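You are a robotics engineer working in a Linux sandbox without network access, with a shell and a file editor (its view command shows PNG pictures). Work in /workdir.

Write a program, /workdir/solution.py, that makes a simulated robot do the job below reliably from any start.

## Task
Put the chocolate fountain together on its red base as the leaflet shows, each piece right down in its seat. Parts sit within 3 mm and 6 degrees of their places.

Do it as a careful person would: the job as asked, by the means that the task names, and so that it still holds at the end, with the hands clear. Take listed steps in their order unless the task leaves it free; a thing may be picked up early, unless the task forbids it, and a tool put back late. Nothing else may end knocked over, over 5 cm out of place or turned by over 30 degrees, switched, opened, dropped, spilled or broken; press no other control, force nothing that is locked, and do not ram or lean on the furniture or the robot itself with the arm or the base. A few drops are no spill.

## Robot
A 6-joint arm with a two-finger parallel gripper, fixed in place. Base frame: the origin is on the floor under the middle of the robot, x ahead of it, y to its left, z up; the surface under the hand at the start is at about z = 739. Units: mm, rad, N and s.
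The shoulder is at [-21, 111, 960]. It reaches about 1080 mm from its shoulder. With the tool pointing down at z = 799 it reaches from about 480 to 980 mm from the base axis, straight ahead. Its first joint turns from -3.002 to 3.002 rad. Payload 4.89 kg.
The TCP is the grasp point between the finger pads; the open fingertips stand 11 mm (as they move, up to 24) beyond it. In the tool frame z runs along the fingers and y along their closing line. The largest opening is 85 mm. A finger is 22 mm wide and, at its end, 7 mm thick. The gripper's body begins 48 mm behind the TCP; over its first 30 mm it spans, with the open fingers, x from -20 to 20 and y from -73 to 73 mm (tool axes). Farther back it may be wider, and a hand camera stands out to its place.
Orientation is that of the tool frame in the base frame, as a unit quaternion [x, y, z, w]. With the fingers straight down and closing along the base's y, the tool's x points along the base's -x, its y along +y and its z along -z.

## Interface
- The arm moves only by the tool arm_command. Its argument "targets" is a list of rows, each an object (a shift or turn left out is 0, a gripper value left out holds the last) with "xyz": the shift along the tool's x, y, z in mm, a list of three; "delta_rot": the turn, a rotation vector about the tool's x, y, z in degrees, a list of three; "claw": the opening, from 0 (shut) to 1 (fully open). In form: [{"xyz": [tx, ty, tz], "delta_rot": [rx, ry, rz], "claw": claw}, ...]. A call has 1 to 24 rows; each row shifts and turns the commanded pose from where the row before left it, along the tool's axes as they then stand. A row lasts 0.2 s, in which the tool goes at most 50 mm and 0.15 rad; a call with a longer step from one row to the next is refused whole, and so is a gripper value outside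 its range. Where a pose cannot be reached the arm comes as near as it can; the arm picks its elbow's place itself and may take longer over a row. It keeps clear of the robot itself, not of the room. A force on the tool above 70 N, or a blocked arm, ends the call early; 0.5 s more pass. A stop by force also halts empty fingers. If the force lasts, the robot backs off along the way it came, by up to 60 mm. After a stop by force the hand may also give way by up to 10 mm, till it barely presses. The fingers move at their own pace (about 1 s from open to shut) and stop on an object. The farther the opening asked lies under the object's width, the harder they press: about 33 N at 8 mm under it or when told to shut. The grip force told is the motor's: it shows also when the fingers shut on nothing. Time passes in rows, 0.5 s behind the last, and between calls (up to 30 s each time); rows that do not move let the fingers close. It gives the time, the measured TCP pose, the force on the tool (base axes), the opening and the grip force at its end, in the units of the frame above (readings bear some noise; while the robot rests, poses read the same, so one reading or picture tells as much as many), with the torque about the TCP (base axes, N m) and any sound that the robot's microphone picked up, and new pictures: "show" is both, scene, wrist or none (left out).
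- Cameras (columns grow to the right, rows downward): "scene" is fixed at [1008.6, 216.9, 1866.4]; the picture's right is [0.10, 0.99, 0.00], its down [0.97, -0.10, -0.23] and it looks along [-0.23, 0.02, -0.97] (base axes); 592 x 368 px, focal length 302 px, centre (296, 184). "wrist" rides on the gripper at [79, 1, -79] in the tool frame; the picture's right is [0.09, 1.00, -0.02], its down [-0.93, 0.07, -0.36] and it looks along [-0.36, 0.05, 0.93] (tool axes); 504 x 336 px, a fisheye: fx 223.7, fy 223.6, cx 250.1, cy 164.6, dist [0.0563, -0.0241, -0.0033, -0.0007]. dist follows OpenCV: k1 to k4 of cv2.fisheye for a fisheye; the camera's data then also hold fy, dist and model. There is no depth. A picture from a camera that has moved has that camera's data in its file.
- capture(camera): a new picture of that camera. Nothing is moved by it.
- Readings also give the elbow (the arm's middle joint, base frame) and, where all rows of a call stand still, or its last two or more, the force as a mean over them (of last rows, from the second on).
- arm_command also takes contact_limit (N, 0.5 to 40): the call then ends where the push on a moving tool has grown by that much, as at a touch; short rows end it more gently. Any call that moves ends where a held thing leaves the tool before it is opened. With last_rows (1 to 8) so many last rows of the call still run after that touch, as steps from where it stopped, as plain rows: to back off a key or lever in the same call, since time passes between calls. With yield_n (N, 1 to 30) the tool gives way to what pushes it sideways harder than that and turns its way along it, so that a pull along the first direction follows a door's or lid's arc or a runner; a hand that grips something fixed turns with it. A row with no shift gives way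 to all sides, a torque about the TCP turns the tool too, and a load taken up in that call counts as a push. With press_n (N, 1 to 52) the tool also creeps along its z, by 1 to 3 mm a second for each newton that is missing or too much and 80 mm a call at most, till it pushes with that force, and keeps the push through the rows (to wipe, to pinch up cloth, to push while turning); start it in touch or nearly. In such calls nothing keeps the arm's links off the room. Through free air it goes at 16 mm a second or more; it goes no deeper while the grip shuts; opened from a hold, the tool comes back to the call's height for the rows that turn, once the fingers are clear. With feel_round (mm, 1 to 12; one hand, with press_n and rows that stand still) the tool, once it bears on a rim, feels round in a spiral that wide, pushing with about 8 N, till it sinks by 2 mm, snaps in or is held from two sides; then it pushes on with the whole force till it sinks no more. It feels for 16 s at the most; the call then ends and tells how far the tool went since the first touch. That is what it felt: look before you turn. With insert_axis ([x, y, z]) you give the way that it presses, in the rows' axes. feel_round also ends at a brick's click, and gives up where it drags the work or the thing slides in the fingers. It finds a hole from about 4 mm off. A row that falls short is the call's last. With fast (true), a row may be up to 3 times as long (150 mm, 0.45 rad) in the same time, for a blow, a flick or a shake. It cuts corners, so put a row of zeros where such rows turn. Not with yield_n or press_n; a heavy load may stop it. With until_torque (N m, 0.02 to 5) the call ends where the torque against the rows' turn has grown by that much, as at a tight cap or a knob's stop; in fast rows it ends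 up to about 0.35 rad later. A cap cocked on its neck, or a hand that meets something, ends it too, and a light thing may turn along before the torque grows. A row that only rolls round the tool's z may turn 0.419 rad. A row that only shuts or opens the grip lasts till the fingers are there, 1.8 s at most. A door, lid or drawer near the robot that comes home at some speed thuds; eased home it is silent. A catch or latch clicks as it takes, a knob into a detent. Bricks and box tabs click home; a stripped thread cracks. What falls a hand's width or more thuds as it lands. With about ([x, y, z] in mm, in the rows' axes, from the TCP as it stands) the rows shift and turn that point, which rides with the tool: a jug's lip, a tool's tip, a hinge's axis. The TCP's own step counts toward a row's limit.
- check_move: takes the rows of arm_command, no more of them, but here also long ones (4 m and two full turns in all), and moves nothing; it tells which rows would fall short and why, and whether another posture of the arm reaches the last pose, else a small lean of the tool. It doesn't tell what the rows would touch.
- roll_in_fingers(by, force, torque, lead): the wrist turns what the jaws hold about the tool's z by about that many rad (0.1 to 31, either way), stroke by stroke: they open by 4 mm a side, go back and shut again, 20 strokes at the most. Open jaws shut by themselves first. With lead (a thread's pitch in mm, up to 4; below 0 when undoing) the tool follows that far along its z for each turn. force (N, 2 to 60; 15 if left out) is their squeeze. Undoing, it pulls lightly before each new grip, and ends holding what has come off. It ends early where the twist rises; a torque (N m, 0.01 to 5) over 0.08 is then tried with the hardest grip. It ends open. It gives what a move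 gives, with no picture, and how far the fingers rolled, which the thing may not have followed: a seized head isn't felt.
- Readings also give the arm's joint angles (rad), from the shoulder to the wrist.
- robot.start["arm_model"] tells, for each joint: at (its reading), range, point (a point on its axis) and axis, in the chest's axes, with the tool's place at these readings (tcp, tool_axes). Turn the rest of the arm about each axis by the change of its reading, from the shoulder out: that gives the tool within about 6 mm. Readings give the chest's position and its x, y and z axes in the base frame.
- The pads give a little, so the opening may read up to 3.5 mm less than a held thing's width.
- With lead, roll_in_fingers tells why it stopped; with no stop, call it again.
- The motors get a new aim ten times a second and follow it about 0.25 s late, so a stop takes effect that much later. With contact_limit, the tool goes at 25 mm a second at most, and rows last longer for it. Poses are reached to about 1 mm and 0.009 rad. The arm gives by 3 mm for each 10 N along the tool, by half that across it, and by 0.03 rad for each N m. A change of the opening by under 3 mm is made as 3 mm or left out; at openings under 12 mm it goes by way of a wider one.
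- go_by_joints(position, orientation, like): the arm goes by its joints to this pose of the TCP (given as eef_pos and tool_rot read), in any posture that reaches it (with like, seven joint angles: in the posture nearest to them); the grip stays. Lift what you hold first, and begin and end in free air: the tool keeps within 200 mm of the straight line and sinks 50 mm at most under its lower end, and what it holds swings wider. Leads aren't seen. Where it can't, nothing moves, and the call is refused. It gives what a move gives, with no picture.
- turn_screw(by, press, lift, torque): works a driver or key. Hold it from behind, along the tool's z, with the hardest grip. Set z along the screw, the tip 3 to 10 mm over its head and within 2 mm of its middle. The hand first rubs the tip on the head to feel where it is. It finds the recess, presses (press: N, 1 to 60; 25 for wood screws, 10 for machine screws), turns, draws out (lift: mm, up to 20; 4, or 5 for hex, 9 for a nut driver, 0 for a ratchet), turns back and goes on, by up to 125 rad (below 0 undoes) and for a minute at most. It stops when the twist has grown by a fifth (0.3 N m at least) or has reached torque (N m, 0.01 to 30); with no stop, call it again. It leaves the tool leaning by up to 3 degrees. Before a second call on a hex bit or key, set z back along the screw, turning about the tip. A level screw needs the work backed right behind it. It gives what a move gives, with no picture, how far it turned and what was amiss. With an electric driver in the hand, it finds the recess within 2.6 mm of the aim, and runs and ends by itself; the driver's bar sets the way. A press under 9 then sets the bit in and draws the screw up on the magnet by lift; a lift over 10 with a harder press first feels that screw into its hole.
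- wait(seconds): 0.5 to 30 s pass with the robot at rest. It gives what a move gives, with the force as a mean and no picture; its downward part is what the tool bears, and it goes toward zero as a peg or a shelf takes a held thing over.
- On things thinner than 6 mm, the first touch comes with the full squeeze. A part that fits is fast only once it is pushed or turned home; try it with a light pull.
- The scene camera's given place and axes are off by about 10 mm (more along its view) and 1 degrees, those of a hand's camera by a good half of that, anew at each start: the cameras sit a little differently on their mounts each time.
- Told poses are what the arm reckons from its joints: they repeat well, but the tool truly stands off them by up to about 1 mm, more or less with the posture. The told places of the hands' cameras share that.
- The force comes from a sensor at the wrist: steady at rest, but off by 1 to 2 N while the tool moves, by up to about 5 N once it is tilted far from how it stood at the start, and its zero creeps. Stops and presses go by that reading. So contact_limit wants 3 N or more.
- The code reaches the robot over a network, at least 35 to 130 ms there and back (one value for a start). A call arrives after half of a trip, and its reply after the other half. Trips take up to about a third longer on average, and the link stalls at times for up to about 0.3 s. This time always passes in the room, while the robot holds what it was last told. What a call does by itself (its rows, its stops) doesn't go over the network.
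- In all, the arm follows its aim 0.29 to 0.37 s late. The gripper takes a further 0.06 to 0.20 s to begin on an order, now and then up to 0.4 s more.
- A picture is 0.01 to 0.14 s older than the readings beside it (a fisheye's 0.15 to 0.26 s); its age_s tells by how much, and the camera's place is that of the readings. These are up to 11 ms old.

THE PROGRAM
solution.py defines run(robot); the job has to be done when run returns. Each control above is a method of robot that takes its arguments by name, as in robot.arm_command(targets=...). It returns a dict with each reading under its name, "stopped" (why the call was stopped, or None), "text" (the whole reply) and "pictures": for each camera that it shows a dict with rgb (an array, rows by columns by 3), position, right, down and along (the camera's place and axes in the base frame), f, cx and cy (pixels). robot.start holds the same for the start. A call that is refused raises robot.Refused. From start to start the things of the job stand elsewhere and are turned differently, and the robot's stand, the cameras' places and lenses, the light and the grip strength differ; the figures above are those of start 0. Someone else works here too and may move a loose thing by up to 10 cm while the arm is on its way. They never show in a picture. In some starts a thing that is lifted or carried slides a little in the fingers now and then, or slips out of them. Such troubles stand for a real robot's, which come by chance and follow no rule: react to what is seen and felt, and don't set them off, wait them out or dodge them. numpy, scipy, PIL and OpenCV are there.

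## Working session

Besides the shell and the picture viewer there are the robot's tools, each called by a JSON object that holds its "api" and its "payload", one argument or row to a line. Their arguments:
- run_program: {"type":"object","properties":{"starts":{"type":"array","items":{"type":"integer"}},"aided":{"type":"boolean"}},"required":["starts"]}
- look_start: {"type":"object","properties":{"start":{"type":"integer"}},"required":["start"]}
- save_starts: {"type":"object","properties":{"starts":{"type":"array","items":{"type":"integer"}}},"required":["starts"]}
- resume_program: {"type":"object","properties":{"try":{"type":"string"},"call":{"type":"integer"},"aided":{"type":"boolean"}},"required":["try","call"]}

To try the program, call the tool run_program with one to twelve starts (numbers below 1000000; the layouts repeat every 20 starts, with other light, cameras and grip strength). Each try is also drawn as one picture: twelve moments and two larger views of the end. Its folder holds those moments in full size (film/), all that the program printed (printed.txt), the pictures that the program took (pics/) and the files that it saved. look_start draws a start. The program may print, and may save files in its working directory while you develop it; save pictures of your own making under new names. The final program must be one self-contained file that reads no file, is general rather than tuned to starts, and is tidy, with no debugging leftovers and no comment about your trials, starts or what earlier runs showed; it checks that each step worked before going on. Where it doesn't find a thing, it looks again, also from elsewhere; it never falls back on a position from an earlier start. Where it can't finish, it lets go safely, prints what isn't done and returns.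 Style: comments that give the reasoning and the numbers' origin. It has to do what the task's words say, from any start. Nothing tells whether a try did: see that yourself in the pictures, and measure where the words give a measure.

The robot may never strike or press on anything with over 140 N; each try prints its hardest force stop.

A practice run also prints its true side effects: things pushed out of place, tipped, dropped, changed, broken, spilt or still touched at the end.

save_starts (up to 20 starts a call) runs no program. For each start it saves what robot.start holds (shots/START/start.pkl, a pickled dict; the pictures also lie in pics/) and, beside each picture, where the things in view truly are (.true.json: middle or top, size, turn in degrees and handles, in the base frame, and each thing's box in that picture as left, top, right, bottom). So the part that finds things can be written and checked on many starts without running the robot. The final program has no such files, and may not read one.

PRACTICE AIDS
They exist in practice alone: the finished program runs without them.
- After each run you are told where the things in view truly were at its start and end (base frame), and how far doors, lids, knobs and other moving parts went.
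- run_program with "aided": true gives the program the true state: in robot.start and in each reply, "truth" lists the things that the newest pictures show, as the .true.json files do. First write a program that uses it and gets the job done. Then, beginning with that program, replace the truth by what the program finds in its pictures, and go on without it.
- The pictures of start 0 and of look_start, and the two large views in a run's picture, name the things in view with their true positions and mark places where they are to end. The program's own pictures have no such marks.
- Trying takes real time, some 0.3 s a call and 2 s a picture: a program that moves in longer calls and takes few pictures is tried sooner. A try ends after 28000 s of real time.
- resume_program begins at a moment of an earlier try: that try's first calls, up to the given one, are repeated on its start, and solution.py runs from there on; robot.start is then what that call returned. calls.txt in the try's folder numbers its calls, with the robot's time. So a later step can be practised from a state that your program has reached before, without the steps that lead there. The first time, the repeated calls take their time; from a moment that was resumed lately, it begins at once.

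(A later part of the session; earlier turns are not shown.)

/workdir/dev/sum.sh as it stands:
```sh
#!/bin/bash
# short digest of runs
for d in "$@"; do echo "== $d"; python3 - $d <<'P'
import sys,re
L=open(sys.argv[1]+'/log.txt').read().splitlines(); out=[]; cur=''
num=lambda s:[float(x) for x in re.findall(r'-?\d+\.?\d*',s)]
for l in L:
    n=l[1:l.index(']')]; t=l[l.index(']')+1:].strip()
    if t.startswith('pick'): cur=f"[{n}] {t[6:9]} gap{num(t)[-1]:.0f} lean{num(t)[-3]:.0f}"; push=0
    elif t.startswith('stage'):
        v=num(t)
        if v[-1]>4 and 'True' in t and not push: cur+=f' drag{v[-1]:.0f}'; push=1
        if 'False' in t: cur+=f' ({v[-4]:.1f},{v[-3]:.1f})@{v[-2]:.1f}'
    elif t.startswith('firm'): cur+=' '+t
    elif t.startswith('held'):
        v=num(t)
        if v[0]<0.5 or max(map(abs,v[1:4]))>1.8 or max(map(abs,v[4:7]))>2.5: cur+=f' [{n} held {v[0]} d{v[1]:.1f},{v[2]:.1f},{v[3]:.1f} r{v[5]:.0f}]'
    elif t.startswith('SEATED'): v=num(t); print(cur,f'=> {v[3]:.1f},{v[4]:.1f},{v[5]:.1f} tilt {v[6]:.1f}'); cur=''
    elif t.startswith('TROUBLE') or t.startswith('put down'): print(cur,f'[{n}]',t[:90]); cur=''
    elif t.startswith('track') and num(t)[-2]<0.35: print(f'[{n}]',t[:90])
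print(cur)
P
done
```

```bash
cd /workdir; dev/sum.sh runs/014*
```

```text
== runs/014_start10
[12] bas gap46 lean25 (-0.3,-0.6)@0.3 => -0.6,-0.5,0.2 tilt 0.1
[24] aug gap33 lean42 (-0.9,0.3)@0.5 => -0.7,0.2,-0.7 tilt 0.8
[36] col gap29 lean43 [41 held 0.8 d1.7,-0.4,-2.8 r3] drag14 [45 held 0.61 d-2.2,-0.2,1.4 r-6] (0.3,-0.1)@1.2 firm -4.35 [47 held 0.63 d-2.1,0.4,-3.3 r-0] => 1.3,-0.0,-0.5 tilt 0.2
[50] lar gap31 lean42 (-0.1,-0.2)@0.8 => -0.1,-0.1,0.6 tilt 0.2
[64] col gap28 lean39 [69 held 0.77 d2.2,0.0,-3.6 r4] drag15 [73 held 0.6 d-1.6,-0.4,1.3 r-6] [74 held 0.61 d0.1,0.1,1.5 r3] (0.8,0.6)@-0.4 => 0.3,0.5,-0.5 tilt 0.3
[80] track <medium tier foot [729.9 385.7 758.7] tilt 0.5@13> 0.05 345
[78] med gap41 lean33 [80] TROUBLE the medium tier is no longer where it was
[86] med gap58 lean42 (-0.8,0.1)@1.0 => -0.8,-0.2,0.6 tilt 0.2
[100] col gap29 lean40 [105 held 0.77 d1.5,0.0,-2.8 r3] drag10 [110 held 0.61 d-1.3,-0.1,1.1 r-5] (2.6,-0.1)@0.9 => -0.4,0.0,0.1 tilt 1.2
[114] sma gap32 lean42 (-0.3,-0.4)@1.1 firm 0.59 => -0.0,-0.2,0.5 tilt 0.5
[126] cro gap60 lean42 (-0.4,0.2)@-0.0 => 0.3,0.1,-0.2 tilt 0.1

== runs/014_start11
[12] bas gap43 lean26 [19 held 0.74 d1.5,-0.1,1.9 r-0] (-1.0,-0.1)@0.5 => -0.8,-0.4,0.5 tilt 0.3
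[24] aug gap49 lean42 [29] TROUBLE the auger slipped out of the fingers
[35] aug gap40 lean42 (-0.5,-1.0)@0.1 => -0.9,-0.1,0.8 tilt 0.1
[47] col gap11 lean41 [52] TROUBLE the column piece slipped out of the fingers
[58] track <column piece foot [ 893.4 -305.4  734.7] tilt 1.5@4> 0.20 76
[63] col gap8 lean38 drag11 (0.3,0.2)@-0.0 => -0.5,1.0,-0.4 tilt 0.3
[77] lar gap48 lean42 (-0.1,-0.3)@0.5 => -0.3,-0.2,0.6 tilt 0.1
[91] col gap60 lean42 drag10 (0.1,0.3)@-0.4 => 0.4,-0.0,-0.3 tilt 0.5
[105] med gap27 lean41 (0.5,0.0)@0.1 => 0.2,-0.2,0.5 tilt 0.4
 [119] TROUBLE the hand cannot get at the column piece

== runs/014_start12
[12] bas gap46 lean25 [18 held 0.35 d0.9,0.3,4.1 r-8] [19 held 0.51 d3.7,0.2,5.4 r-0] (0.4,0.6)@0.1 => -0.0,0.5,0.1 tilt 0.1
[24] aug gap53 lean42 [28 held 0.8 d-0.8,-0.1,-3.4 r-1] (-0.3,-0.5)@1.7 firm 1.43 => -0.7,-0.7,0.4 tilt 0.2
[38] col gap23 lean42 drag16 (-0.2,-0.2)@-0.0 => -1.2,-0.3,-0.6 tilt 1.2
[52] lar gap45 lean42 (-0.2,-0.2)@0.3 => 0.2,-0.4,0.7 tilt 0.6
[66] col gap54 lean42 [71] TROUBLE the column piece slipped out of the fingers
 [75] TROUBLE there is no clear way for the arm
 [81] TROUBLE the hand cannot get at the column piece

== runs/014_start13
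[12] bas gap37 lean25 (-0.0,0.0)@0.8 => -0.1,0.3,0.8 tilt 0.2
[24] aug gap44 lean42 [28 held 0.85 d-0.4,0.2,-2.3 r-1] (-0.7,0.5)@3.4 firm 3.27 => -0.9,0.7,1.4 tilt 0.1
[36] col gap34 lean42 [41 held 0.78 d1.6,-0.0,-2.5 r2] drag14 [46 held 0.57 d-1.4,0.2,-0.7 r-5] (0.1,0.0)@1.9 firm 1.17 => 2.0,-0.7,-0.8 tilt 0.6
[50] lar gap39 lean42 (0.0,0.4)@0.9 => -0.5,0.2,0.8 tilt 0.8
[64] col gap19 lean42 drag9 (0.0,0.3)@-0.1 => -1.3,0.3,0.0 tilt 1.3
[78] med gap41 lean42 (0.4,-0.2)@0.1 => 0.1,-0.5,0.4 tilt 0.5
[92] col gap56 lean39 [97 held 0.8 d1.5,-0.0,-2.3 r2] drag16 [102 held 0.61 d-1.2,0.4,0.9 r-5] (1.0,0.8)@0.6 [103 held 0.73 d0.9,-0.5,0.8 r3] => -0.0,0.8,-0.1 tilt 0.6
 [105] TROUBLE the small tier is not to be seen
[111] sma gap32 lean42 (0.4,0.1)@0.8 => -0.2,-0.1,0.9 tilt 0.8
[125] cro gap44 lean43 (-0.7,-0.5)@-0.2 => -0.1,-0.0,-0.1 tilt 1.0
```

```bash
cd /workdir && ls && wc -l src/*.py && cat dev/build.sh && cat dev/debug.py
```

```text
__pycache__
dev
pics
runs
shots
solution.py
src
start0
   70 src/a_base.py
  175 src/b_shapes.py
  219 src/c_vision.py
  140 src/d_scene.py
  186 src/e_arm.py
  145 src/f_plan.py
  276 src/g_job.py
 1211 total
#!/bin/bash
# build.sh dev | final
cd /workdir
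if [ "$1" = final ]; then cat src/*.py | grep -v '#DBG$' > solution.py; else cat src/*.py dev/debug.py > solution.py; fi
python3 -m py_compile solution.py && wc -l solution.py
import pickle, time, atexit
np.set_printoptions(suppress=True, linewidth=200, precision=1)
DUMP = []
QUIET = False
def fmt(x):
    if isinstance(x, Part): return f"<{x.kind} foot {x.at(0).round(1)} tilt {np.degrees(x.tilt):.1f}@{np.degrees(azimuth_of(x.axis)):.0f}>"
    if isinstance(x, Pose): return f"<tcp {x.tcp.round(1)} lean {np.degrees(angle_between(x.tool[:,2],-UP)):.0f} az {np.degrees(azimuth_of(x.tool[:,1]))-90:.0f}>"
    if isinstance(x, (float, np.floating)): return f"{x:.2f}"
    if isinstance(x, np.ndarray): return np.array2string(x, precision=2, suppress_small=True)
    return str(x)
def log(*a):
    if not QUIET: print(f"[{len(DUMP)}]", *map(fmt, a), flush=True, file=open("log.txt", "a"))
def dump(view):
    DUMP.append(1)
    pickle.dump(dict(data=view.data, tcp=view.pose.tcp, tool=view.pose.tool, opening=view.opening, mount=view.rig.mount, scale=view.rig.scale,
                     parts=[(p.kind, p.middle, p.axes) for p in view.parts]), open(f"v{len(DUMP):03d}.pkl", "wb"))
```

```bash
cd /workdir && cat src/a_base.py src/b_shapes.py src/c_vision.py
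```

```text
import collections
import functools
import itertools

import cv2
import numpy as np
from scipy import ndimage
from scipy.spatial import cKDTree
from scipy.spatial.transform import Rotation

UP = np.array([0.0, 0.0, 1.0])
TABLE_Z = 739.0  # as the task gives it; only a first guess, the cameras find the true heights
rad = np.radians


class Trouble(Exception):
    """A step did not go as planned."""


class Pose(collections.namedtuple("Pose", "tcp tool")):
    """The hand's grasp point and its axes (columns), in the base frame."""

    def shifted(self, by):
        return Pose(self.tcp + by, self.tool)


def first(pair):
    return pair[0]


def unit(v):
    v = np.asarray(v, float)
    return v / np.maximum(np.linalg.norm(v, axis=-1, keepdims=True), 1e-12)


def turn(rotvec):
    return Rotation.from_rotvec(rotvec).as_matrix()


def heading(azimuth):
    return np.array([np.cos(azimuth), np.sin(azimuth), 0.0])


def azimuth_of(v):
    return np.arctan2(v[1], v[0])


def level_length(v):
    return np.hypot(v[..., 0], v[..., 1])


def angle_between(a, b):
    return np.arctan2(np.linalg.norm(np.cross(a, b)), a @ b)


def swing(a, b):
    """The shortest turn that takes direction a to direction b."""
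    return turn(unit(np.cross(a, b)) * angle_between(a, b))


def leaning(azimuth, lean):
    """Tool axes that point down and by lean towards azimuth, the camera trailing underneath."""
    return turn(UP * azimuth) @ turn((0, np.pi - lean, 0))


def grid_points(centre, reach, step, z):
    line = np.arange(-reach, reach + 0.1, step)
    return np.stack(np.meshgrid(centre[0] + line, centre[1] + line, [z], indexing="ij"), -1)[:, :, 0]


# ------------------------------------------------------------------------------ the pieces

class Shape:
    """A solid of revolution.

    The profile (radius, height) runs anticlockwise round the section; SHARP marks the
    corners that show as circles in a picture.
    """

    def __init__(self, colour, profile, flight=None):
        self.colour = colour
        self.corners = np.array([p[:2] for p in profile], float)
        self.sides = list(zip(self.corners, np.roll(self.corners, -1, axis=0)))
        self.radius, self.height = self.corners.max(axis=0)
        self.sharp = [SHARP in p[2:] for p in profile]
        self.flight = flight
        skin = [self.curve(r, z, z, 1, 8.0)[0] for a, b in self.sides
                for r, z in np.linspace(a, b, int(np.linalg.norm(b - a) / 8) + 1, endpoint=False)]
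        self.skin = np.vstack(skin + ([self.curve(*flight, 8.0)[0]] if flight else []))

    @staticmethod
    def curve(r, z0, z1, turns, spacing):
        sweep = 2 * np.pi * turns
        t = np.linspace(0, 1, int(np.clip(abs(sweep) * r / spacing, 8, 120)), endpoint=False)
        cos, sin = np.cos(sweep * t), np.sin(sweep * t)
        return (np.column_stack([r * cos, r * sin, z0 + (z1 - z0) * t]),
                unit(np.column_stack([-r * sweep * sin, r * sweep * cos, z1 - z0 + 0 * t])))

    def outline(self, eye, spacing):
        """Points and tangents of the sharp edges, and of the silhouette as seen from eye."""
        lines = [self.curve(*self.flight, spacing)] if self.flight else []
        for i, ((r0, z0), (r1, z1)) in enumerate(self.sides):
            # A rounded corner shows where just one of its two faces is turned to the eye.
            ring, tangents = self.curve(r0, z0, z0, 1, spacing)
            outward = ring[:, :2] @ eye[:2] / max(r0, 1e-6) - r0
            before, after = (outward * dz > (eye[2] - z0) * dr
                             for dr, dz in ((r0, z0) - self.corners[i - 1], (r1 - r0, z1 - z0)))
            shown = (self.sharp[i] | (before != after)) & (r0 > 0)
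            lines.append((ring[shown], tangents[shown]))
            if z1 - z0 < 1.5:
                continue
            # A sight line grazes a cone where the cone's normal is square to it.
            cosine = (r0 + (eye[2] - z0) * (r1 - r0) / (z1 - z0)) / max(np.hypot(*eye[:2]), 1e-6)
            if abs(cosine) > 0.98:
                continue
            n = int(np.hypot(r1 - r0, z1 - z0) / spacing) + 1
            for side in (-1, 1):
                out = heading(np.arctan2(eye[1], eye[0]) + side * np.arccos(cosine))
                along = out * (r1 - r0) + UP * (z1 - z0)
                lines.append((out * r0 + UP * z0 + np.outer(np.arange(n) + 0.5, along / n),
                              np.tile(unit(along), (n, 1))))
        return map(np.vstack, zip(*lines))

    def hides(self, eye, points):
        """Which of the points lie behind this solid."""
        way, far = unit(eye - points), np.linalg.norm(eye - points, axis=1)[:, None]
        r0, z0 = self.corners.T
        dr, dz = (np.roll(self.corners, -1, axis=0) - self.corners).T
        dz = np.where(np.abs(dz) < 0.01, 0.01, dz)  # a flat ring is a very blunt cone
        # At distance t along a sight line each cone's radius is r + k t; the line meets the
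        # cone where its own distance from the axis equals that.
        r, k = r0 + (points[:, 2:] - z0) * dr / dz, way[:, 2:] * dr / dz
        a = (way[:, :2] ** 2).sum(1)[:, None] - k * k
        b = (way[:, :2] * points[:, :2]).sum(1)[:, None] - r * k
        c = (points[:, :2] ** 2).sum(1)[:, None] - r * r
        hidden = np.zeros(len(points), bool)
        with np.errstate(invalid="ignore", divide="ignore"):
            root = np.sqrt(b * b - a * c)
            for t in ((root - b) / a, (-root - b) / a):
                share = (points[:, 2:] + t * way[:, 2:] - z0) / dz
                hidden |= ((t > 0.7) & (t < far) & (share >= 0) & (share <= 1)).any(1)
        return hidden

    def depth(self, rise):
        """How far the lowest point lies under the middle, if the axis' z is rise."""
        r, z = self.corners.T
        return np.max(r * np.sqrt(max(1 - rise ** 2, 0)) - (z - self.height / 2) * rise)


def tier_profile(rim):
    dome = [(18.2 + (rim - 18.2) * share, z) for share, z in ((0.94, 5), (0.77, 11.5), (0.45, 17))]
    return [(10.2, 8, SHARP), (rim, 0, SHARP), *dome, (18.2, 19.9, SHARP), (18.2, 35.6, SHARP),
            (15.3, 35.6), (14.4, 34.5, SHARP), (14.4, 25.6), (10.2, 25.6, SHARP)]


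# The sections were measured from calibrated close-ups of one set.  Other sets differ from it
# by one common factor, which is fitted together with the camera's mount.
SHARP = "sharp"
SHAPES = {
    "base": Shape("red", [
        (0, 0), (69.8, 0.5, SHARP), (74.8, 5), (68, 48), (64.8, 53.5), (62.2, 56, SHARP),
        (12.9, 55.8, SHARP), (12.6, 65.4, SHARP), (3.6, 65.4), (3.6, 79), (2.6, 80.4, SHARP), (0, 80.4)]),
    "basin": Shape("grey", [
        (14.7, 0, SHARP), (66, 0), (70.7, 3.1, SHARP), (89.7, 37.6, SHARP), (84.8, 37.1, SHARP),
        (69.5, 5.5, SHARP), (19.1, 2.6, SHARP), (19.1, 26.1, SHARP), (15.3, 26.1), (14.4, 25, SHARP)]),
    "auger": Shape("grey", [
        (0, 0), (9, 0, SHARP), (9, 16.8, SHARP), (4.5, 16.8), (4.5, 164.3, SHARP), (0, 164.3)],
        flight=(9, 19, 157, 7.02)),
    "column piece": Shape("brown", [
        (10.2, 0, SHARP), (13.6, 0.2, SHARP), (13.8, 8.8), (18.0, 8.8, SHARP), (18.1, 40.9, SHARP),
        (15.3, 40.9), (14.4, 39.9, SHARP), (14.4, 31.2, SHARP), (10.2, 31.2, SHARP)]),
    "large tier": Shape("grey", tier_profile(60.3)),
    "medium tier": Shape("grey", tier_profile(48.7)),
    "small tier": Shape("grey", tier_profile(36.8)),
    "crown": Shape("brown", [
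        (10.2, 0, SHARP), (13.6, 0.1, SHARP), (13.7, 8.6), (17.9, 8.6, SHARP), (17.9, 19.9, SHARP),
        (25.2, 28.5, SHARP), (23.3, 29.5, SHARP), (16, 21.1), (10.2, 21.1, SHARP)]),
}

# The leaflet's steps, after the base as step 0: the piece, the step whose piece carries it,
# and the height of its foot on that piece's profile when it is right down.
STEPS = [
    ("base", None, None),
    ("basin", 0, 56.3),
    ("auger", 0, 65.5),
    ("column piece", 1, 17.3),
    ("large tier", 3, 24.0),
    ("column piece", 4, 26.8),
    ("medium tier", 5, 24.0),
    ("column piece", 6, 26.8),
    ("small tier", 7, 24.0),
    ("crown", 8, 27.0),
]


class Rig:
    """What is calibrated once in a run: the error of the hand camera's told pose (a turn and
    a shift in its own axes) and the size of this set of pieces."""

    def __init__(self):
        self.mount = np.zeros(6)
        self.scale = 1.0


class Part:
    """A piece at a pose: its middle, and its axes with z from foot to top."""

    def __init__(self, kind, rig, middle, axes=np.eye(3)):
        self.kind, self.shape, self.rig = kind, SHAPES[kind], rig
        self.middle, self.axes = np.array(middle, float), axes
        self.views = []  # the pictures that have shown it at this pose

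    def posed(self, middle, axes):
        return Part(self.kind, self.rig, middle, axes)

    def in_hand(self, pose):
        """The same part, given in the tool frame of a hand at pose."""
        return self.posed((self.middle - pose.tcp) @ pose.tool, pose.tool.T @ self.axes)

    def carried_to(self, pose):
        """The reverse of in_hand."""
        return self.posed(pose.tcp + pose.tool @ self.middle, pose.tool @ self.axes)

    @property
    def axis(self):
        return self.axes[:, 2]

    @property
    def tilt(self):
        return angle_between(self.axis, UP)

    def to_world(self, points):
        return self.middle + self.rig.scale * (points - UP * self.shape.height / 2) @ self.axes.T

    def to_own(self, points):
        return (points - self.middle) @ self.axes / self.rig.scale + UP * self.shape.height / 2

    def at(self, height):
        """The point of the axis at this height of the profile."""
        return self.to_world(UP * height)

    def skin(self):
        return self.to_world(self.shape.skin)


# ---------------------------------------------------------------------------------- seeing

FOUND = 0.45  # the support (see below) that a pose needs


def finger_reach(opening):
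    """How far the fingertips stand beyond the TCP: they swing forward as they close."""
    return np.interp(opening, (0, 36, 60, 85), (24, 23, 19.5, 11))


def chroma(rgb):
    """Log ratios of red and of blue to green, which shadows leave alone, and the brightness."""
    smooth = cv2.GaussianBlur(rgb.astype(np.float32), (0, 0), 0.8)
    red, green, blue = np.moveaxis(np.log(smooth + 8), -1, 0)  # + 8 calms the noise in the dark
    return np.dstack([red - green, blue - green, smooth.mean(-1)])


def lookup(image, pixels):
    x, y = np.moveaxis(np.rint(pixels).astype(int), -1, 0)
    return image[np.clip(y, 0, image.shape[0] - 1), np.clip(x, 0, image.shape[1] - 1)]


class View:
    """A picture of the hand camera, with the hand's state and the parts that may hide others."""

    def __init__(self, picture, pose, opening, rig, parts=()):
        self.data, self.pose, self.opening, self.rig, self.parts = picture, pose, opening, rig, parts
        self.rgb = picture["rgb"].astype(np.float32)
        u, _, v = np.linalg.svd(np.column_stack([picture[k] for k in ("right", "down", "along")]))
        self.told_axes = u @ v
        # Edge directions as doubled angles: an outline that lies on edges scores 1, one on
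        # plain or cluttered ground 0.  Slopes under 5 grey levels a pixel count as grain.
        dy, dx = np.gradient(cv2.GaussianBlur(self.rgb, (0, 0), 0.8), axis=(0, 1))
        self.edges = ((dx + 1j * dy) ** 2).sum(-1) / ((dx * dx + dy * dy).sum(-1) + 5.0 ** 2)

    @property
    def eye(self):
        return self.data["position"] + self.told_axes @ self.rig.mount[3:]

    @property
    def axes(self):
        return self.told_axes @ turn(self.rig.mount[:3])

    def project(self, points):
        d = self.data
        v = (points - self.eye) @ self.axes
        r = np.maximum(np.hypot(v[..., 0], v[..., 1]), 1e-9)
        t = np.minimum(np.arctan2(r, v[..., 2]), 1.4)  # beyond this the lens formula folds back
        k = t * np.polyval([*d["dist"][::-1], 1], t * t) / r
        return np.stack([d["cx"] + d["f"] * k * v[..., 0], d["cy"] + d["fy"] * k * v[..., 1]], -1)

    def shows(self, points):
        """Which points lie in the lit part of the picture and not behind a finger."""
        d, (height, width) = self.data, self.rgb.shape[:2]
        x, y = np.moveaxis(self.project(points), -1, 0)
        seen = (x > 4) & (x < width - 5) & (y > 4) & (y < height - 5)
        seen &= np.hypot(x - d["cx"], y - d["cy"]) < 0.47 * width
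        eye, way = (self.eye - self.pose.tcp) @ self.pose.tool, (points - self.eye) @ self.pose.tool
        half, tip = self.opening / 2, finger_reach(self.opening)
        pad = ((-13, half - 1.5, tip - 42), (13, half + 15, tip + 2))
        links = ((-22, min(half - 6, 14), -80), (22, 75, tip - 35))
        for box, side in itertools.product((pad, links), (-1, 1)):
            t = (np.multiply(box, (1, side, 1)) - eye) / (way[..., None, :] + 1e-12)
            enter, leave = t.min(-2).max(-1), t.max(-2).min(-1)
            seen &= ~((enter < leave) & (enter < 1) & (leave > 0))
        return seen

    def outline(self, part):
        """The part's visible edge points 2.5 px apart, their pixels and their normals."""
        eye = part.to_own(self.eye)
        spacing = 2.5 * np.linalg.norm(self.eye - part.middle) / self.data["f"]
        own, tangents = part.shape.outline(eye, spacing)
        points = part.to_world(own)
        keep = ~part.shape.hides(eye, own) & self.shows(points)
        sight = unit(part.middle - self.eye)
        for other in self.parts:
            reach = sum(np.hypot(p.shape.radius, p.shape.height / 2) for p in (part, other))
            itself = other.kind == part.kind and np.linalg.norm(other.middle - part.middle) < 30
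            if not itself and np.linalg.norm(np.cross(other.middle - self.eye, sight)) < reach:
                keep &= ~other.shape.hides(other.to_own(self.eye), other.to_own(points))
        points = points[keep]
        pixels = self.project(points)
        along = unit(self.project(points + 0.1 * tangents[keep] @ part.axes.T) - pixels)
        return points, pixels, along[:, ::-1] * (1, -1)

    def agreement(self, pixels, normals):
        """How well the picture's edges run along an outline, point by point (-1 to 1)."""
        return (lookup(self.edges, pixels) * (normals @ (1, -1j)) ** 2).real

    def edge_offsets(self, pixels, normals, reach):
        """How far along each normal the best colour edge lies, and how clear it is (0 to 1)."""
        steps = np.arange(-reach - 1.5, reach + 1.6, 0.5)
        line = pixels[:, None] + steps[:, None] * normals[:, None]
        aside = (normals[:, ::-1] * (1, -1))[:, None]
        colours = sum(cv2.remap(self.rgb, (line + k * aside).astype(np.float32), None, cv2.INTER_LINEAR,
                                borderMode=cv2.BORDER_REPLICATE) for k in (-1, 0, 1)) / 3
        colours = ndimage.gaussian_filter1d(colours, 1.0, axis=1, mode="nearest")
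        slope = np.linalg.norm(colours[:, 2:] - colours[:, :-2], axis=2)
        before, here, after = slope[:, :-2], slope[:, 1:-1], slope[:, 2:]
        peak = (here > before) & (here >= after)
        at = steps[2:-2] + 0.25 * (after - before) / np.maximum(2 * here - before - after, 1e-6)
        clear = peak * here ** 2 / (here ** 2 + 8.0 ** 2)
        best = np.arange(len(line)), np.argmax(clear * np.exp(-(steps[2:-2] / reach) ** 2), axis=1)
        return np.where(peak, at, 0)[best], clear[best]

    def colours(self):
        """Masks of the colours that matter, for pictures from well above the table.

        Light and colour cast vary, so they are judged against the wood and the mat in this
        same picture.  They are loose: they only propose places for the edges to confirm.
        """
        tint = chroma(self.rgb)
        red, blue, light = np.moveaxis(tint, -1, 0)
        ground = grid_points(self.eye[:2], 400, 10, TABLE_Z).reshape(-1, 3)
        ground = ground[self.shows(ground) & (np.hypot(ground[:, 0], ground[:, 1]) > 450)]
        ground = lookup(tint, self.project(ground))
        warm = ground[(ground[:, 0] - ground[:, 1] > 0.25) & (ground[:, 0] < 0.5)]
        wood = np.median(warm, axis=0) if len(warm) > 20 else (0.2, -0.4, 180)
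        teal = red < min(-0.1, 0.35 * np.percentile(red, 10))
        bare = (np.hypot(red - wood[0], (blue - wood[1]) / 1.5) < 0.1) & (light > 0.65 * wood[2])
        return {"teal": teal,
                "red": (red > 0.55) & (light > 0.25 * wood[2]),
                "brown": (light < 0.5 * wood[2]) & (red > 0) & (red - blue > 0.3 * light / wood[2]),
                "grey": ~teal & ~bare & (red < 0.22) & (blue > -0.33) & (light > 0.2 * wood[2])}

    def has(self, colour, points):
        return lookup(self.colours[colour], self.project(points))


def colour_share(views, colour, points):
    """For each point, the share of the views showing it in which it has that colour."""
    seen = np.array([view.shows(points) for view in views])
    hits = np.array([view.has(colour, points) for view in views])
    return (seen & hits).sum(0) / np.maximum(seen.sum(0), 1)


def support(part, views):
    """How well the pictures bear out a pose: near 0 for a wrong one, 0.5 and up for a right one."""
    votes = np.concatenate([view.agreement(*view.outline(part)[1:]) for view in views])
    # A handful of points proves nothing, hence the 10.  The auger's flight hides a third of
    # the outline that its section predicts.
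    return votes.sum() / (len(votes) + 10) * (1.5 if part.shape.flight else 1)


def fit(parts, views, reaches=(4, 3, 2, 2, 1.5, 1.5), slack=5.0, sway=0.2, calibrate=False):
    """Moves the parts, and with calibrate the rig too, till their outlines lie on the edges.

    This is Gauss-Newton with edges sought within reaches (px); slack (mm) and sway (rad) say
    how far the given poses are trusted.
    """
    rig = views[0].rig
    # The task gives the mount's error as some 0.6 degrees and 6 mm; sizes vary by some percent.
    spread = np.r_[np.repeat((0.015, 6, 0.05), (3, 3, 1)) * (1 if calibrate else 1e-6),
                   np.tile((slack, slack, slack, sway, sway, 0.5), len(parts))]
    moved = np.r_[rig.mount, rig.scale - 1.02, np.zeros(6 * len(parts))] * calibrate
    for reach in reaches:
        matrix, pull = np.diag(spread ** -2.0), -moved / spread ** 2
        for view, (i, part) in itertools.product(views, enumerate(parts)):
            points, pixels, normals = view.outline(part)
            if len(points) < 8:
                continue
            offsets, clear = view.edge_offsets(pixels, normals, reach)
            weights = 2 * clear / (1 + (3 * offsets / reach) ** 2)  # a clear edge is good to 0.7 px
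            slope = np.column_stack([((view.project(points + 0.01 * d) - pixels) * normals).sum(1) / 0.01
                                     for d in np.eye(3)])
            arms = points - part.middle
            jacobian = np.column_stack([np.cross(slope, points - view.eye) @ view.axes, -slope @ view.told_axes,
                                        (slope * arms).sum(1) / rig.scale, slope, np.cross(arms, slope) @ part.axes])
            index = np.r_[:7, 7 + 6 * i:13 + 6 * i]
            matrix[np.ix_(index, index)] += jacobian.T @ (jacobian * weights[:, None])
            pull[index] += jacobian.T @ (weights * offsets)
        step = spread * np.linalg.solve(matrix * np.outer(spread, spread), pull * spread)
        moved += step
        if calibrate:
            rig.mount, rig.scale = rig.mount + step[:6], rig.scale + step[6]
        for part, change in zip(parts, step[7:].reshape(-1, 6)):
            part.middle, part.axes = part.middle + change[:3], part.axes @ turn(change[3:])


def slide(part, views, across, up):
    """The best shift of a part within across and up (mm), as (support, shifted part)."""
    pixel = min(np.linalg.norm(view.eye - part.middle) / view.data["f"] for view in views)
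    xy, z = (np.linspace(-r, r, 2 * int(r / pixel / 1.3) + 1) * (r > 1.3 * pixel) for r in (across, up))
    shifts = np.stack(np.meshgrid(xy, xy, z), -1).reshape(-1, 3)
    votes, count = -1e-3 * np.linalg.norm(shifts, axis=1), 10  # of shifts that look alike, the least
    for view in views:
        _, pixels, normals = view.outline(part)
        thin = len(pixels) // 150 + 1
        # Over a short way the outline only shifts in the picture, and many shifts look alike.
        moves = np.rint(view.project(part.middle + shifts) - view.project(part.middle)) @ (1, 1j)
        moves, which = np.unique(moves, return_inverse=True)
        moved = pixels[::thin] + np.column_stack([moves.real, moves.imag])[:, None]
        votes += thin * view.agreement(moved, normals[::thin]).sum(1)[which]
        count += len(pixels)
    return votes.max() / count, part.posed(part.middle + shifts[votes.argmax()], part.axes)


def best_pose(guesses, views, across, up, keep=3):
    """Slides each guess to its best place, fits the most promising, and gives (support, part)."""
    slid = sorted((slide(guess, views, across, up) for guess in guesses), key=first)[-keep:]
    found = []
    for _, part in slid + [slide(guesses[0], views, 0, 0)]:
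        fit([part], views)
        found.append((support(part, views), part))
    return max(found, key=first)


def tipped(tilts, count):
    """Axes tipped by each of the tilts (degrees) in count directions."""
    return [turn(heading(a) * rad(t)) for t in tilts
            for a in np.linspace(0, 2 * np.pi, count if t % 180 else 1, endpoint=False)]


def spun(axes, shape):
    """The auger's flight makes its turn about its own axis matter."""
    return [a @ turn(UP * s) for a in axes for s in (rad(np.arange(0, 360, 60)) if shape.flight else [0])]
```

```bash
cd /workdir && cat src/d_scene.py src/e_arm.py
```

```text
# ------------------------------------------------------------------------------- the table

MAT_THICKNESS, MAT_HALF = 11.0, (131, 412)  # measured like the pieces, and scaled with them
LEAFLET_HALF, LEAFLET_LEAN = (148.5, 210), rad(62)  # an A3 sheet on an easel


def blobs(share, grid, radius, count):
    """The grid points around which a disc of that radius stands out most from its surround."""
    step = grid[1, 0, 0] - grid[0, 0, 0]
    line = step * np.arange(-((radius + 25) // step), (radius + 25) // step + 1)
    distance = np.hypot(*np.meshgrid(line, line))
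    disc, ring = distance <= radius, np.abs(distance - radius - 17) < 8
    score = cv2.filter2D(share.astype(float), -1, disc / disc.sum() - ring / ring.sum())
    peaks = (score == ndimage.maximum_filter(score, int(2 * max(radius, 18) / step))) & (score > 0.15)
    return grid[peaks][np.argsort(-score[peaks])[:count]]


def base_hints(picture):
    """Where the fixed camera sees a red disc of the base's size; good to some 30 mm."""
    grid = grid_points((750, 0), 700, 10, TABLE_Z + 60)
    v = (grid - picture["position"]) @ np.column_stack([picture[k] for k in ("right", "down", "along")])
    pixels = (picture["cx"], picture["cy"]) + picture["f"] * v[..., :2] / v[..., 2:]
    red = lookup(chroma(picture["rgb"])[..., 0], pixels)
    return blobs(np.clip((red - 0.35) / 0.3, 0, 1), grid, 70, 3)


def rectangle(half_x, half_y, step):
    x, y = (np.linspace(-half, half, int(2 * half / step) + 2) for half in (half_x, half_y))
    return np.stack(np.meshgrid(x, y, [0.0]), -1).reshape(-1, 3)


def find_sheet(views, colour, middle, axes, half, sway):
    """Middle and axes of a plain rectangle within 200 mm and sway (rad) of a guess.

    It is sought from coarse to fine, by the length of border that has the colour just inside
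    and not just outside.
    """
    border = rectangle(*half, 40)
    outward = np.trunc(border / (*half, 1) * 1.001)
    border, outward = border[outward.any(1)], outward[outward.any(1)]
    for step, reach, sway in ((25, 200, sway), (12, 24, sway / 4), (5, 10, sway / 12)):
        places = grid_points(middle, reach, step, middle[2]).reshape(-1, 1, 3)
        best = []
        for turned in (turn(UP * a) @ axes for a in np.linspace(-sway, sway, 7)):
            inner, outer = (places + (border + k * step * outward) @ turned.T for k in (-1, 1))
            length = sum(view.shows(inner) & view.has(colour, inner) & view.shows(outer) & ~view.has(colour, outer)
                         for view in views).sum(1)
            best.append((length.max(), places[length.argmax(), 0], turned))
        _, middle, axes = max(best, key=first)
    return middle, axes


class Scene:
    """Where the things are, as far as the pictures have shown."""

    def __init__(self):
        self.rig = Rig()
        self.stack = []  # the base and what is seated on it
        self.loose = []
        self.overview = []  # the latest pictures of the whole table
        self.fixtures = np.zeros((0, 3))  # points on the leaflet and over the shirt

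    @property
    def parts(self):
        return self.stack + self.loose

    @property
    def foot(self):
        """The middle of the base's underside, which stands on the mat."""
        return self.stack[0].at(0)

    def missing(self):
        return collections.Counter(map(first, STEPS)) - collections.Counter(part.kind for part in self.parts)

    def obstacles(self, parts):
        return cKDTree(np.vstack([self.fixtures] + [part.skin() for part in parts]))

    def find_base(self, views, hint):
        grid = grid_points(hint, 300, 5, TABLE_Z + 55)
        for spot in blobs(colour_share(views, "red", grid), grid, 70, 1):
            score, base = best_pose([Part("base", self.rig, spot)], views, 12, 20)
            if score > FOUND:
                fit([base], views, slack=20, sway=0.01, calibrate=True)
                self.stack = [base]

    def find_fixtures(self, views):
        """Maps what stands between the robot and the mat: the leaflet and a teal shirt."""
        table_z = self.foot[2] - MAT_THICKNESS
        half = np.multiply(MAT_HALF, self.rig.scale)
        mat, axes = find_sheet(views, "teal", self.foot, np.eye(3), half, rad(24))
        grid = grid_points(mat, 600, 15, table_z + 20)
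        behind = (grid - mat) @ axes[:, 0] < -half[0] - 25
        shirt = grid[ndimage.binary_opening((colour_share(views, "teal", grid) > 0.7) & behind)]
        guess = mat + axes @ (-250, 325, LEAFLET_HALF[0] * np.sin(LEAFLET_LEAN) - MAT_THICKNESS)
        middle, axes = find_sheet(views, "grey", guess, axes @ turn((0, LEAFLET_LEAN, 0)), LEAFLET_HALF, rad(12))
        # The leaflet's place is good to 10 mm, so it is taken as that much larger and nearer.
        leaflet = middle + (rectangle(*np.add(LEAFLET_HALF, 10), 15) + UP * 10) @ axes.T
        self.fixtures = np.vstack([leaflet] + [shirt + UP * z for z in (0, 25, 50, 75, 100)])

    def candidates(self, kind, count, views):
        """Poses of a loose piece at the most likely free spots, each as (support, part)."""
        shape = SHAPES[kind]
        grid = grid_points(self.foot, 650, 5, self.foot[2] - MAT_THICKNESS / 2)  # on the mat or beside it
        heights = np.linspace(0.2, 0.9, 4) * shape.height if shape.flight else [shape.height / 2]
        share = np.mean([colour_share(views, shape.colour, grid + UP * h) for h in heights], 0)
        taken = cKDTree(self.obstacles(self.parts).data[:, :2])
        spots = [spot for spot in blobs(share, grid, shape.radius, 30)
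                 if taken.query(spot[:2])[0] > 10 and 400 < level_length(spot) < 1200]
        for spot in spots[:count]:
            near = sorted((v for v in views if v.shows(spot)), key=lambda v: np.linalg.norm(v.eye - spot))[:5]
            postures = tipped([0], 1) + ([] if shape.flight else tipped([10], 6))
            postures += tipped([90], 16) + tipped([180], 1) if shape.colour == "brown" else []
            if near:
                yield best_pose([Part(kind, self.rig, spot + UP * shape.depth(axes[2, 2]), axes)
                                 for axes in spun(postures, shape)], near, 14, 9)

    def search(self, views):
        """Adds the missing pieces that these pictures show; at each spot the best match wins."""
        found = [c for kind, count in self.missing().items() for c in self.candidates(kind, count + 2, views)]
        for score, part in sorted(found, key=first, reverse=True):
            free = all(level_length(part.middle - other.middle) > max(part.shape.radius, other.shape.radius)
                       for other in self.parts)
            log("cand", part, score, free, self.missing()[part.kind])  #DBG
            if score > FOUND and free and self.missing()[part.kind]:
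                part.views = list(views)
                self.loose.append(part)
        for view in views:
            view.parts = self.parts

    def free_spots(self, radius):
        """Places on the bare mat with room for a piece of that radius, the roomiest first."""
        grid = grid_points(self.foot, 500, 10, self.foot[2])
        # The edge of the mat, or a hole in its colour, only needs to be clear of the piece
        # itself; other things also have to leave some 40 mm for the fingers.
        room = np.minimum(10 * ndimage.distance_transform_edt(colour_share(self.overview, "teal", grid) > 0.5),
                          cKDTree(self.obstacles(self.parts).data[:, :2]).query(grid[..., :2])[0] - 40)
        grid, room = grid[::4, ::4], room[::4, ::4]
        return grid[room > radius + 10][np.argsort(-room[room > radius + 10])]


# --------------------------------------------------------------------------------- the arm

# The arm's lengths, from robot.start["arm_model"].
SHOULDER = np.array([60.0, 0.0, 960.0])
UPPER_ARM, UPPER_ASIDE, FOREARM, WRIST_ASIDE, WRIST_LINK, HAND_LENGTH = 425, 138, 392, 134, 100, 242
# Upper arm, elbow, forearm and the three wrist housings, each with 10 mm to spare.
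LINK_RADII = np.repeat((60, 70, 55, 55, 55, 55), 12)
ROOMY = 60  # clearances beyond this are not told apart


def wrist_frame(tcp, forward):
    """The wrist's centre, the elbow's axis, and the tool's x if the last joint stood at zero."""
    centre = tcp - HAND_LENGTH * forward
    out = centre - SHOULDER
    hinge = heading(azimuth_of(out) + np.arccos(min(WRIST_ASIDE / level_length(out), 1)))
    return centre, hinge, unit(np.cross(hinge, forward))


def roll_of(pose):
    x, y, _ = wrist_frame(pose.tcp, pose.tool[:, 2])[2] @ pose.tool
    return np.arctan2(-y, x)


def arm_points(pose):
    """Points along the middle of the links, elbow up, or None if the pose is out of reach."""
    forward = pose.tool[:, 2]
    centre, hinge, back = wrist_frame(pose.tcp, forward)
    wrist = centre + WRIST_LINK * back
    end = wrist - WRIST_ASIDE * hinge
    span, along = np.linalg.norm(end - SHOULDER), unit(end - SHOULDER)
    # Stay off the straight elbow, the last joint's stops (3.05 rad) and the straight wrist.
    if not 220 < span < UPPER_ARM + FOREARM - 12 or abs(roll_of(pose)) > 2.9 or abs(hinge @ forward) > 0.85:
        return None
    bend = np.arccos((UPPER_ARM ** 2 + span ** 2 - FOREARM ** 2) / (2 * UPPER_ARM * span))
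    elbow = SHOULDER + UPPER_ARM * (np.cos(bend) * along + np.sin(bend) * np.cross(along, hinge))
    # The joints' housings stand out a little beyond the links' ends.
    links = [(SHOULDER + UPPER_ASIDE * hinge, elbow + UPPER_ASIDE * hinge), (elbow + (UPPER_ASIDE + 30) * hinge, elbow),
             (elbow, end), (end - 15 * hinge, wrist), (wrist + 20 * back, centre),
             (centre - 20 * forward, centre + 90 * forward)]
    return np.vstack([np.linspace(a, b, 12) for a, b in links])


def hand_boxes(opening, camera):
    """The hand's +y half as boxes (low and high corner) in the tool frame."""
    half, tip = opening / 2, finger_reach(opening)
    x, y, z = camera
    return np.array([
        ((-11, half, tip - 38), (11, half + 12, tip)),  # pad
        ((-14, half, tip - 55), (14, half + 25, tip - 38)),  # finger
        ((-20, 14, -80), (20, 73, tip - 55)),  # links
        ((-20, 0, -80), (20, 40, -48)),  # palm
        ((-37, 0, -150), (37, 45, -78)),  # body
        ((-54, 0, -115), (-32, 16, -77)),  # connector
        ((x - 13, 0, z - 30), (x + 18, abs(y) + 15, z + 2)),  # camera
        ((37, 0, z - 35), (x, 16, z - 10)),  # its bracket
    ])


def path(start, goal, step):
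    """Poses from start (left out) to goal, at most step mm and 0.003 step rad apart.

    The last joint's angle is interpolated, so the hand never turns through that joint's stop.
    """
    rolls = roll_of(start), roll_of(goal)
    for count in itertools.count(int(np.linalg.norm(goal.tcp - start.tcp) / step) + 1, 2):
        poses = [start]
        for t in np.arange(1, count + 1) / count:
            tcp = start.tcp + t * (goal.tcp - start.tcp)
            z = unit(start.tool[:, 2] + t * (goal.tool[:, 2] - start.tool[:, 2]))
            x = turn(z * np.interp(t, (0, 1), rolls)) @ wrist_frame(tcp, z)[2]
            poses.append(Pose(tcp, np.column_stack([x, np.cross(z, x), z])))
            if np.trace(poses[-2].tool.T @ poses[-1].tool) < 1 + 2 * np.cos(0.003 * step):
                break
        else:
            return poses[1:]


def raised(pose, height):
    """The pose lifted to a height, and drawn in towards the shoulder as far as reach demands."""
    pose = pose.shifted(UP * max(height - pose.tcp[2], 0))
    inward = -heading(azimuth_of(pose.tcp))
    options = (pose.shifted(inward * d) for d in range(0, 300, 20))
    return next((p for p in options if arm_points(p.shifted(-10 * inward)) is not None), pose)


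class Arm:
    """Moves the robot, always planning from the measured pose, and knows what the hand holds."""

    def __init__(self, robot, scene):
        self.robot, self.scene, self.reading = robot, scene, robot.start
        self.camera = (robot.start["pictures"]["wrist"]["position"] - self.pose.tcp) @ self.pose.tool
        self.held = None  # a Part in the tool frame

    @property
    def pose(self):
        return Pose(np.array(self.reading["eef_pos"], float), Rotation.from_quat(self.reading["tool_rot"]).as_matrix())

    @property
    def opening(self):
        return self.reading["grip_width"]

    @property
    def push(self):
        """The upward force on the hand."""
        return self.reading["ft_force"][2]

    def clearance(self, pose, opening, obstacles, held=None):
        """The gap (mm) that arm, hand and held piece leave at a pose; below 0 if out of reach."""
        links = arm_points(pose)
        if links is None:
            return -1
        gap = np.min(np.minimum(obstacles.query(links, distance_upper_bound=ROOMY + 70)[0],
                                links[:, 2] - TABLE_Z) - LINK_RADII)
        near = (obstacles.data[obstacles.query_ball_point(pose.tcp - 65 * pose.tool[:, 2], 120 + ROOMY)]
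                - pose.tcp) @ pose.tool
        near[:, 1] = np.abs(near[:, 1])
        for low, high in hand_boxes(opening, self.camera):
            gap = np.linalg.norm(near - np.clip(near, low, high), axis=1).min(initial=gap)
        if held:
            gap = obstacles.query(held.carried_to(pose).skin(), distance_upper_bound=ROOMY)[0].min(initial=gap)
        return min(gap, ROOMY)

    def note(self, reading):
        self.reading = reading
        if self.held and self.opening < 5:
            kind, self.held = self.held.kind, None
            raise Trouble(f"the {kind} slipped out of the fingers")

    def follow(self, poses, **limits):
        """Runs one row for each pose, and tells whether the hand got through unhindered."""
        for start in range(0, len(poses), 24):  # a call takes 24 rows
            chain = [self.pose] + poses[start:start + 24]
            rows = [{"xyz": ((b.tcp - a.tcp) @ a.tool).tolist(),
                     "delta_rot": Rotation.from_matrix(a.tool.T @ b.tool).as_rotvec(degrees=True).tolist()}
                    for a, b in zip(chain, chain[1:])]
            self.note(self.robot.arm_command(targets=rows, **limits))
            if self.reading["stopped"] or np.linalg.norm(self.pose.tcp - chain[-1].tcp) > 15:
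                log("  stopped:", str(self.reading["stopped"])[11:50], self.pose, "short", chain[-1].tcp - self.pose.tcp, "F", self.reading["ft_force"])  #DBG
                return False
        return True

    def creep(self, goal, step=5.0, force=5.0):
        """Goes straight and slowly, and tells whether it got there without a touch.

        The force reading is off by up to 2 N in motion, so 5 N is the lightest sure touch.
        """
        return self.follow(path(self.pose, goal, step), contact_limit=float(np.clip(force, 5, 40)))

    def route(self, goal):
        """The lowest way to goal that leaves room, or else the one that leaves the most."""
        obstacles = self.scene.obstacles(self.scene.parts)
        start, best = self.pose, (-np.inf, None)
        ends = [(p.tcp, self.clearance(p, self.opening, obstacles, self.held)) for p in (start, goal)]
        for height in [0, *np.arange(min(start.tcp[2], goal.tcp[2]) + 50, 1250, 50)]:
            stops = [start] + [raised(p, height) for p in (start, goal) if p.tcp[2] < height] + [goal]
            poses = [p for a, b in zip(stops, stops[1:]) for p in path(a, b, 40)]
            spare = np.inf
            for pose in poses:
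                # Near its ends a way cannot be roomier than they are.
                wanted = min(40, *(gap - 3 + 0.1 * np.linalg.norm(pose.tcp - tcp) for tcp, gap in ends))
                gap = self.clearance(pose, self.opening, obstacles, self.held)
                spare = min(spare, gap / max(wanted, 1))
                if spare <= best[0]:
                    break
            best = max(best, (spare, poses), key=first)
            if spare >= 1:
                break
        if best[0] < 0.5:
            raise Trouble("there is no clear way for the arm")
        return best[1]

    def travel(self, goal):
        if not self.follow(self.route(goal)):
            raise Trouble("the arm was stopped on its way")

    def set_opening(self, width):
        self.reading = self.robot.arm_command(targets=[{"claw": min(width / 85, 1)}])

    def look(self):
        self.note(self.robot.wait(seconds=0.5))  # pictures lag the readings by up to 0.26 s
        parts = self.scene.parts + ([self.held.carried_to(self.pose)] if self.held else [])
        picture = self.robot.capture(camera="wrist")["pictures"]["wrist"]
        dump(View(picture, self.pose, self.opening, self.scene.rig, parts))  #DBG
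        return View(picture, self.pose, self.opening, self.scene.rig, parts)
```

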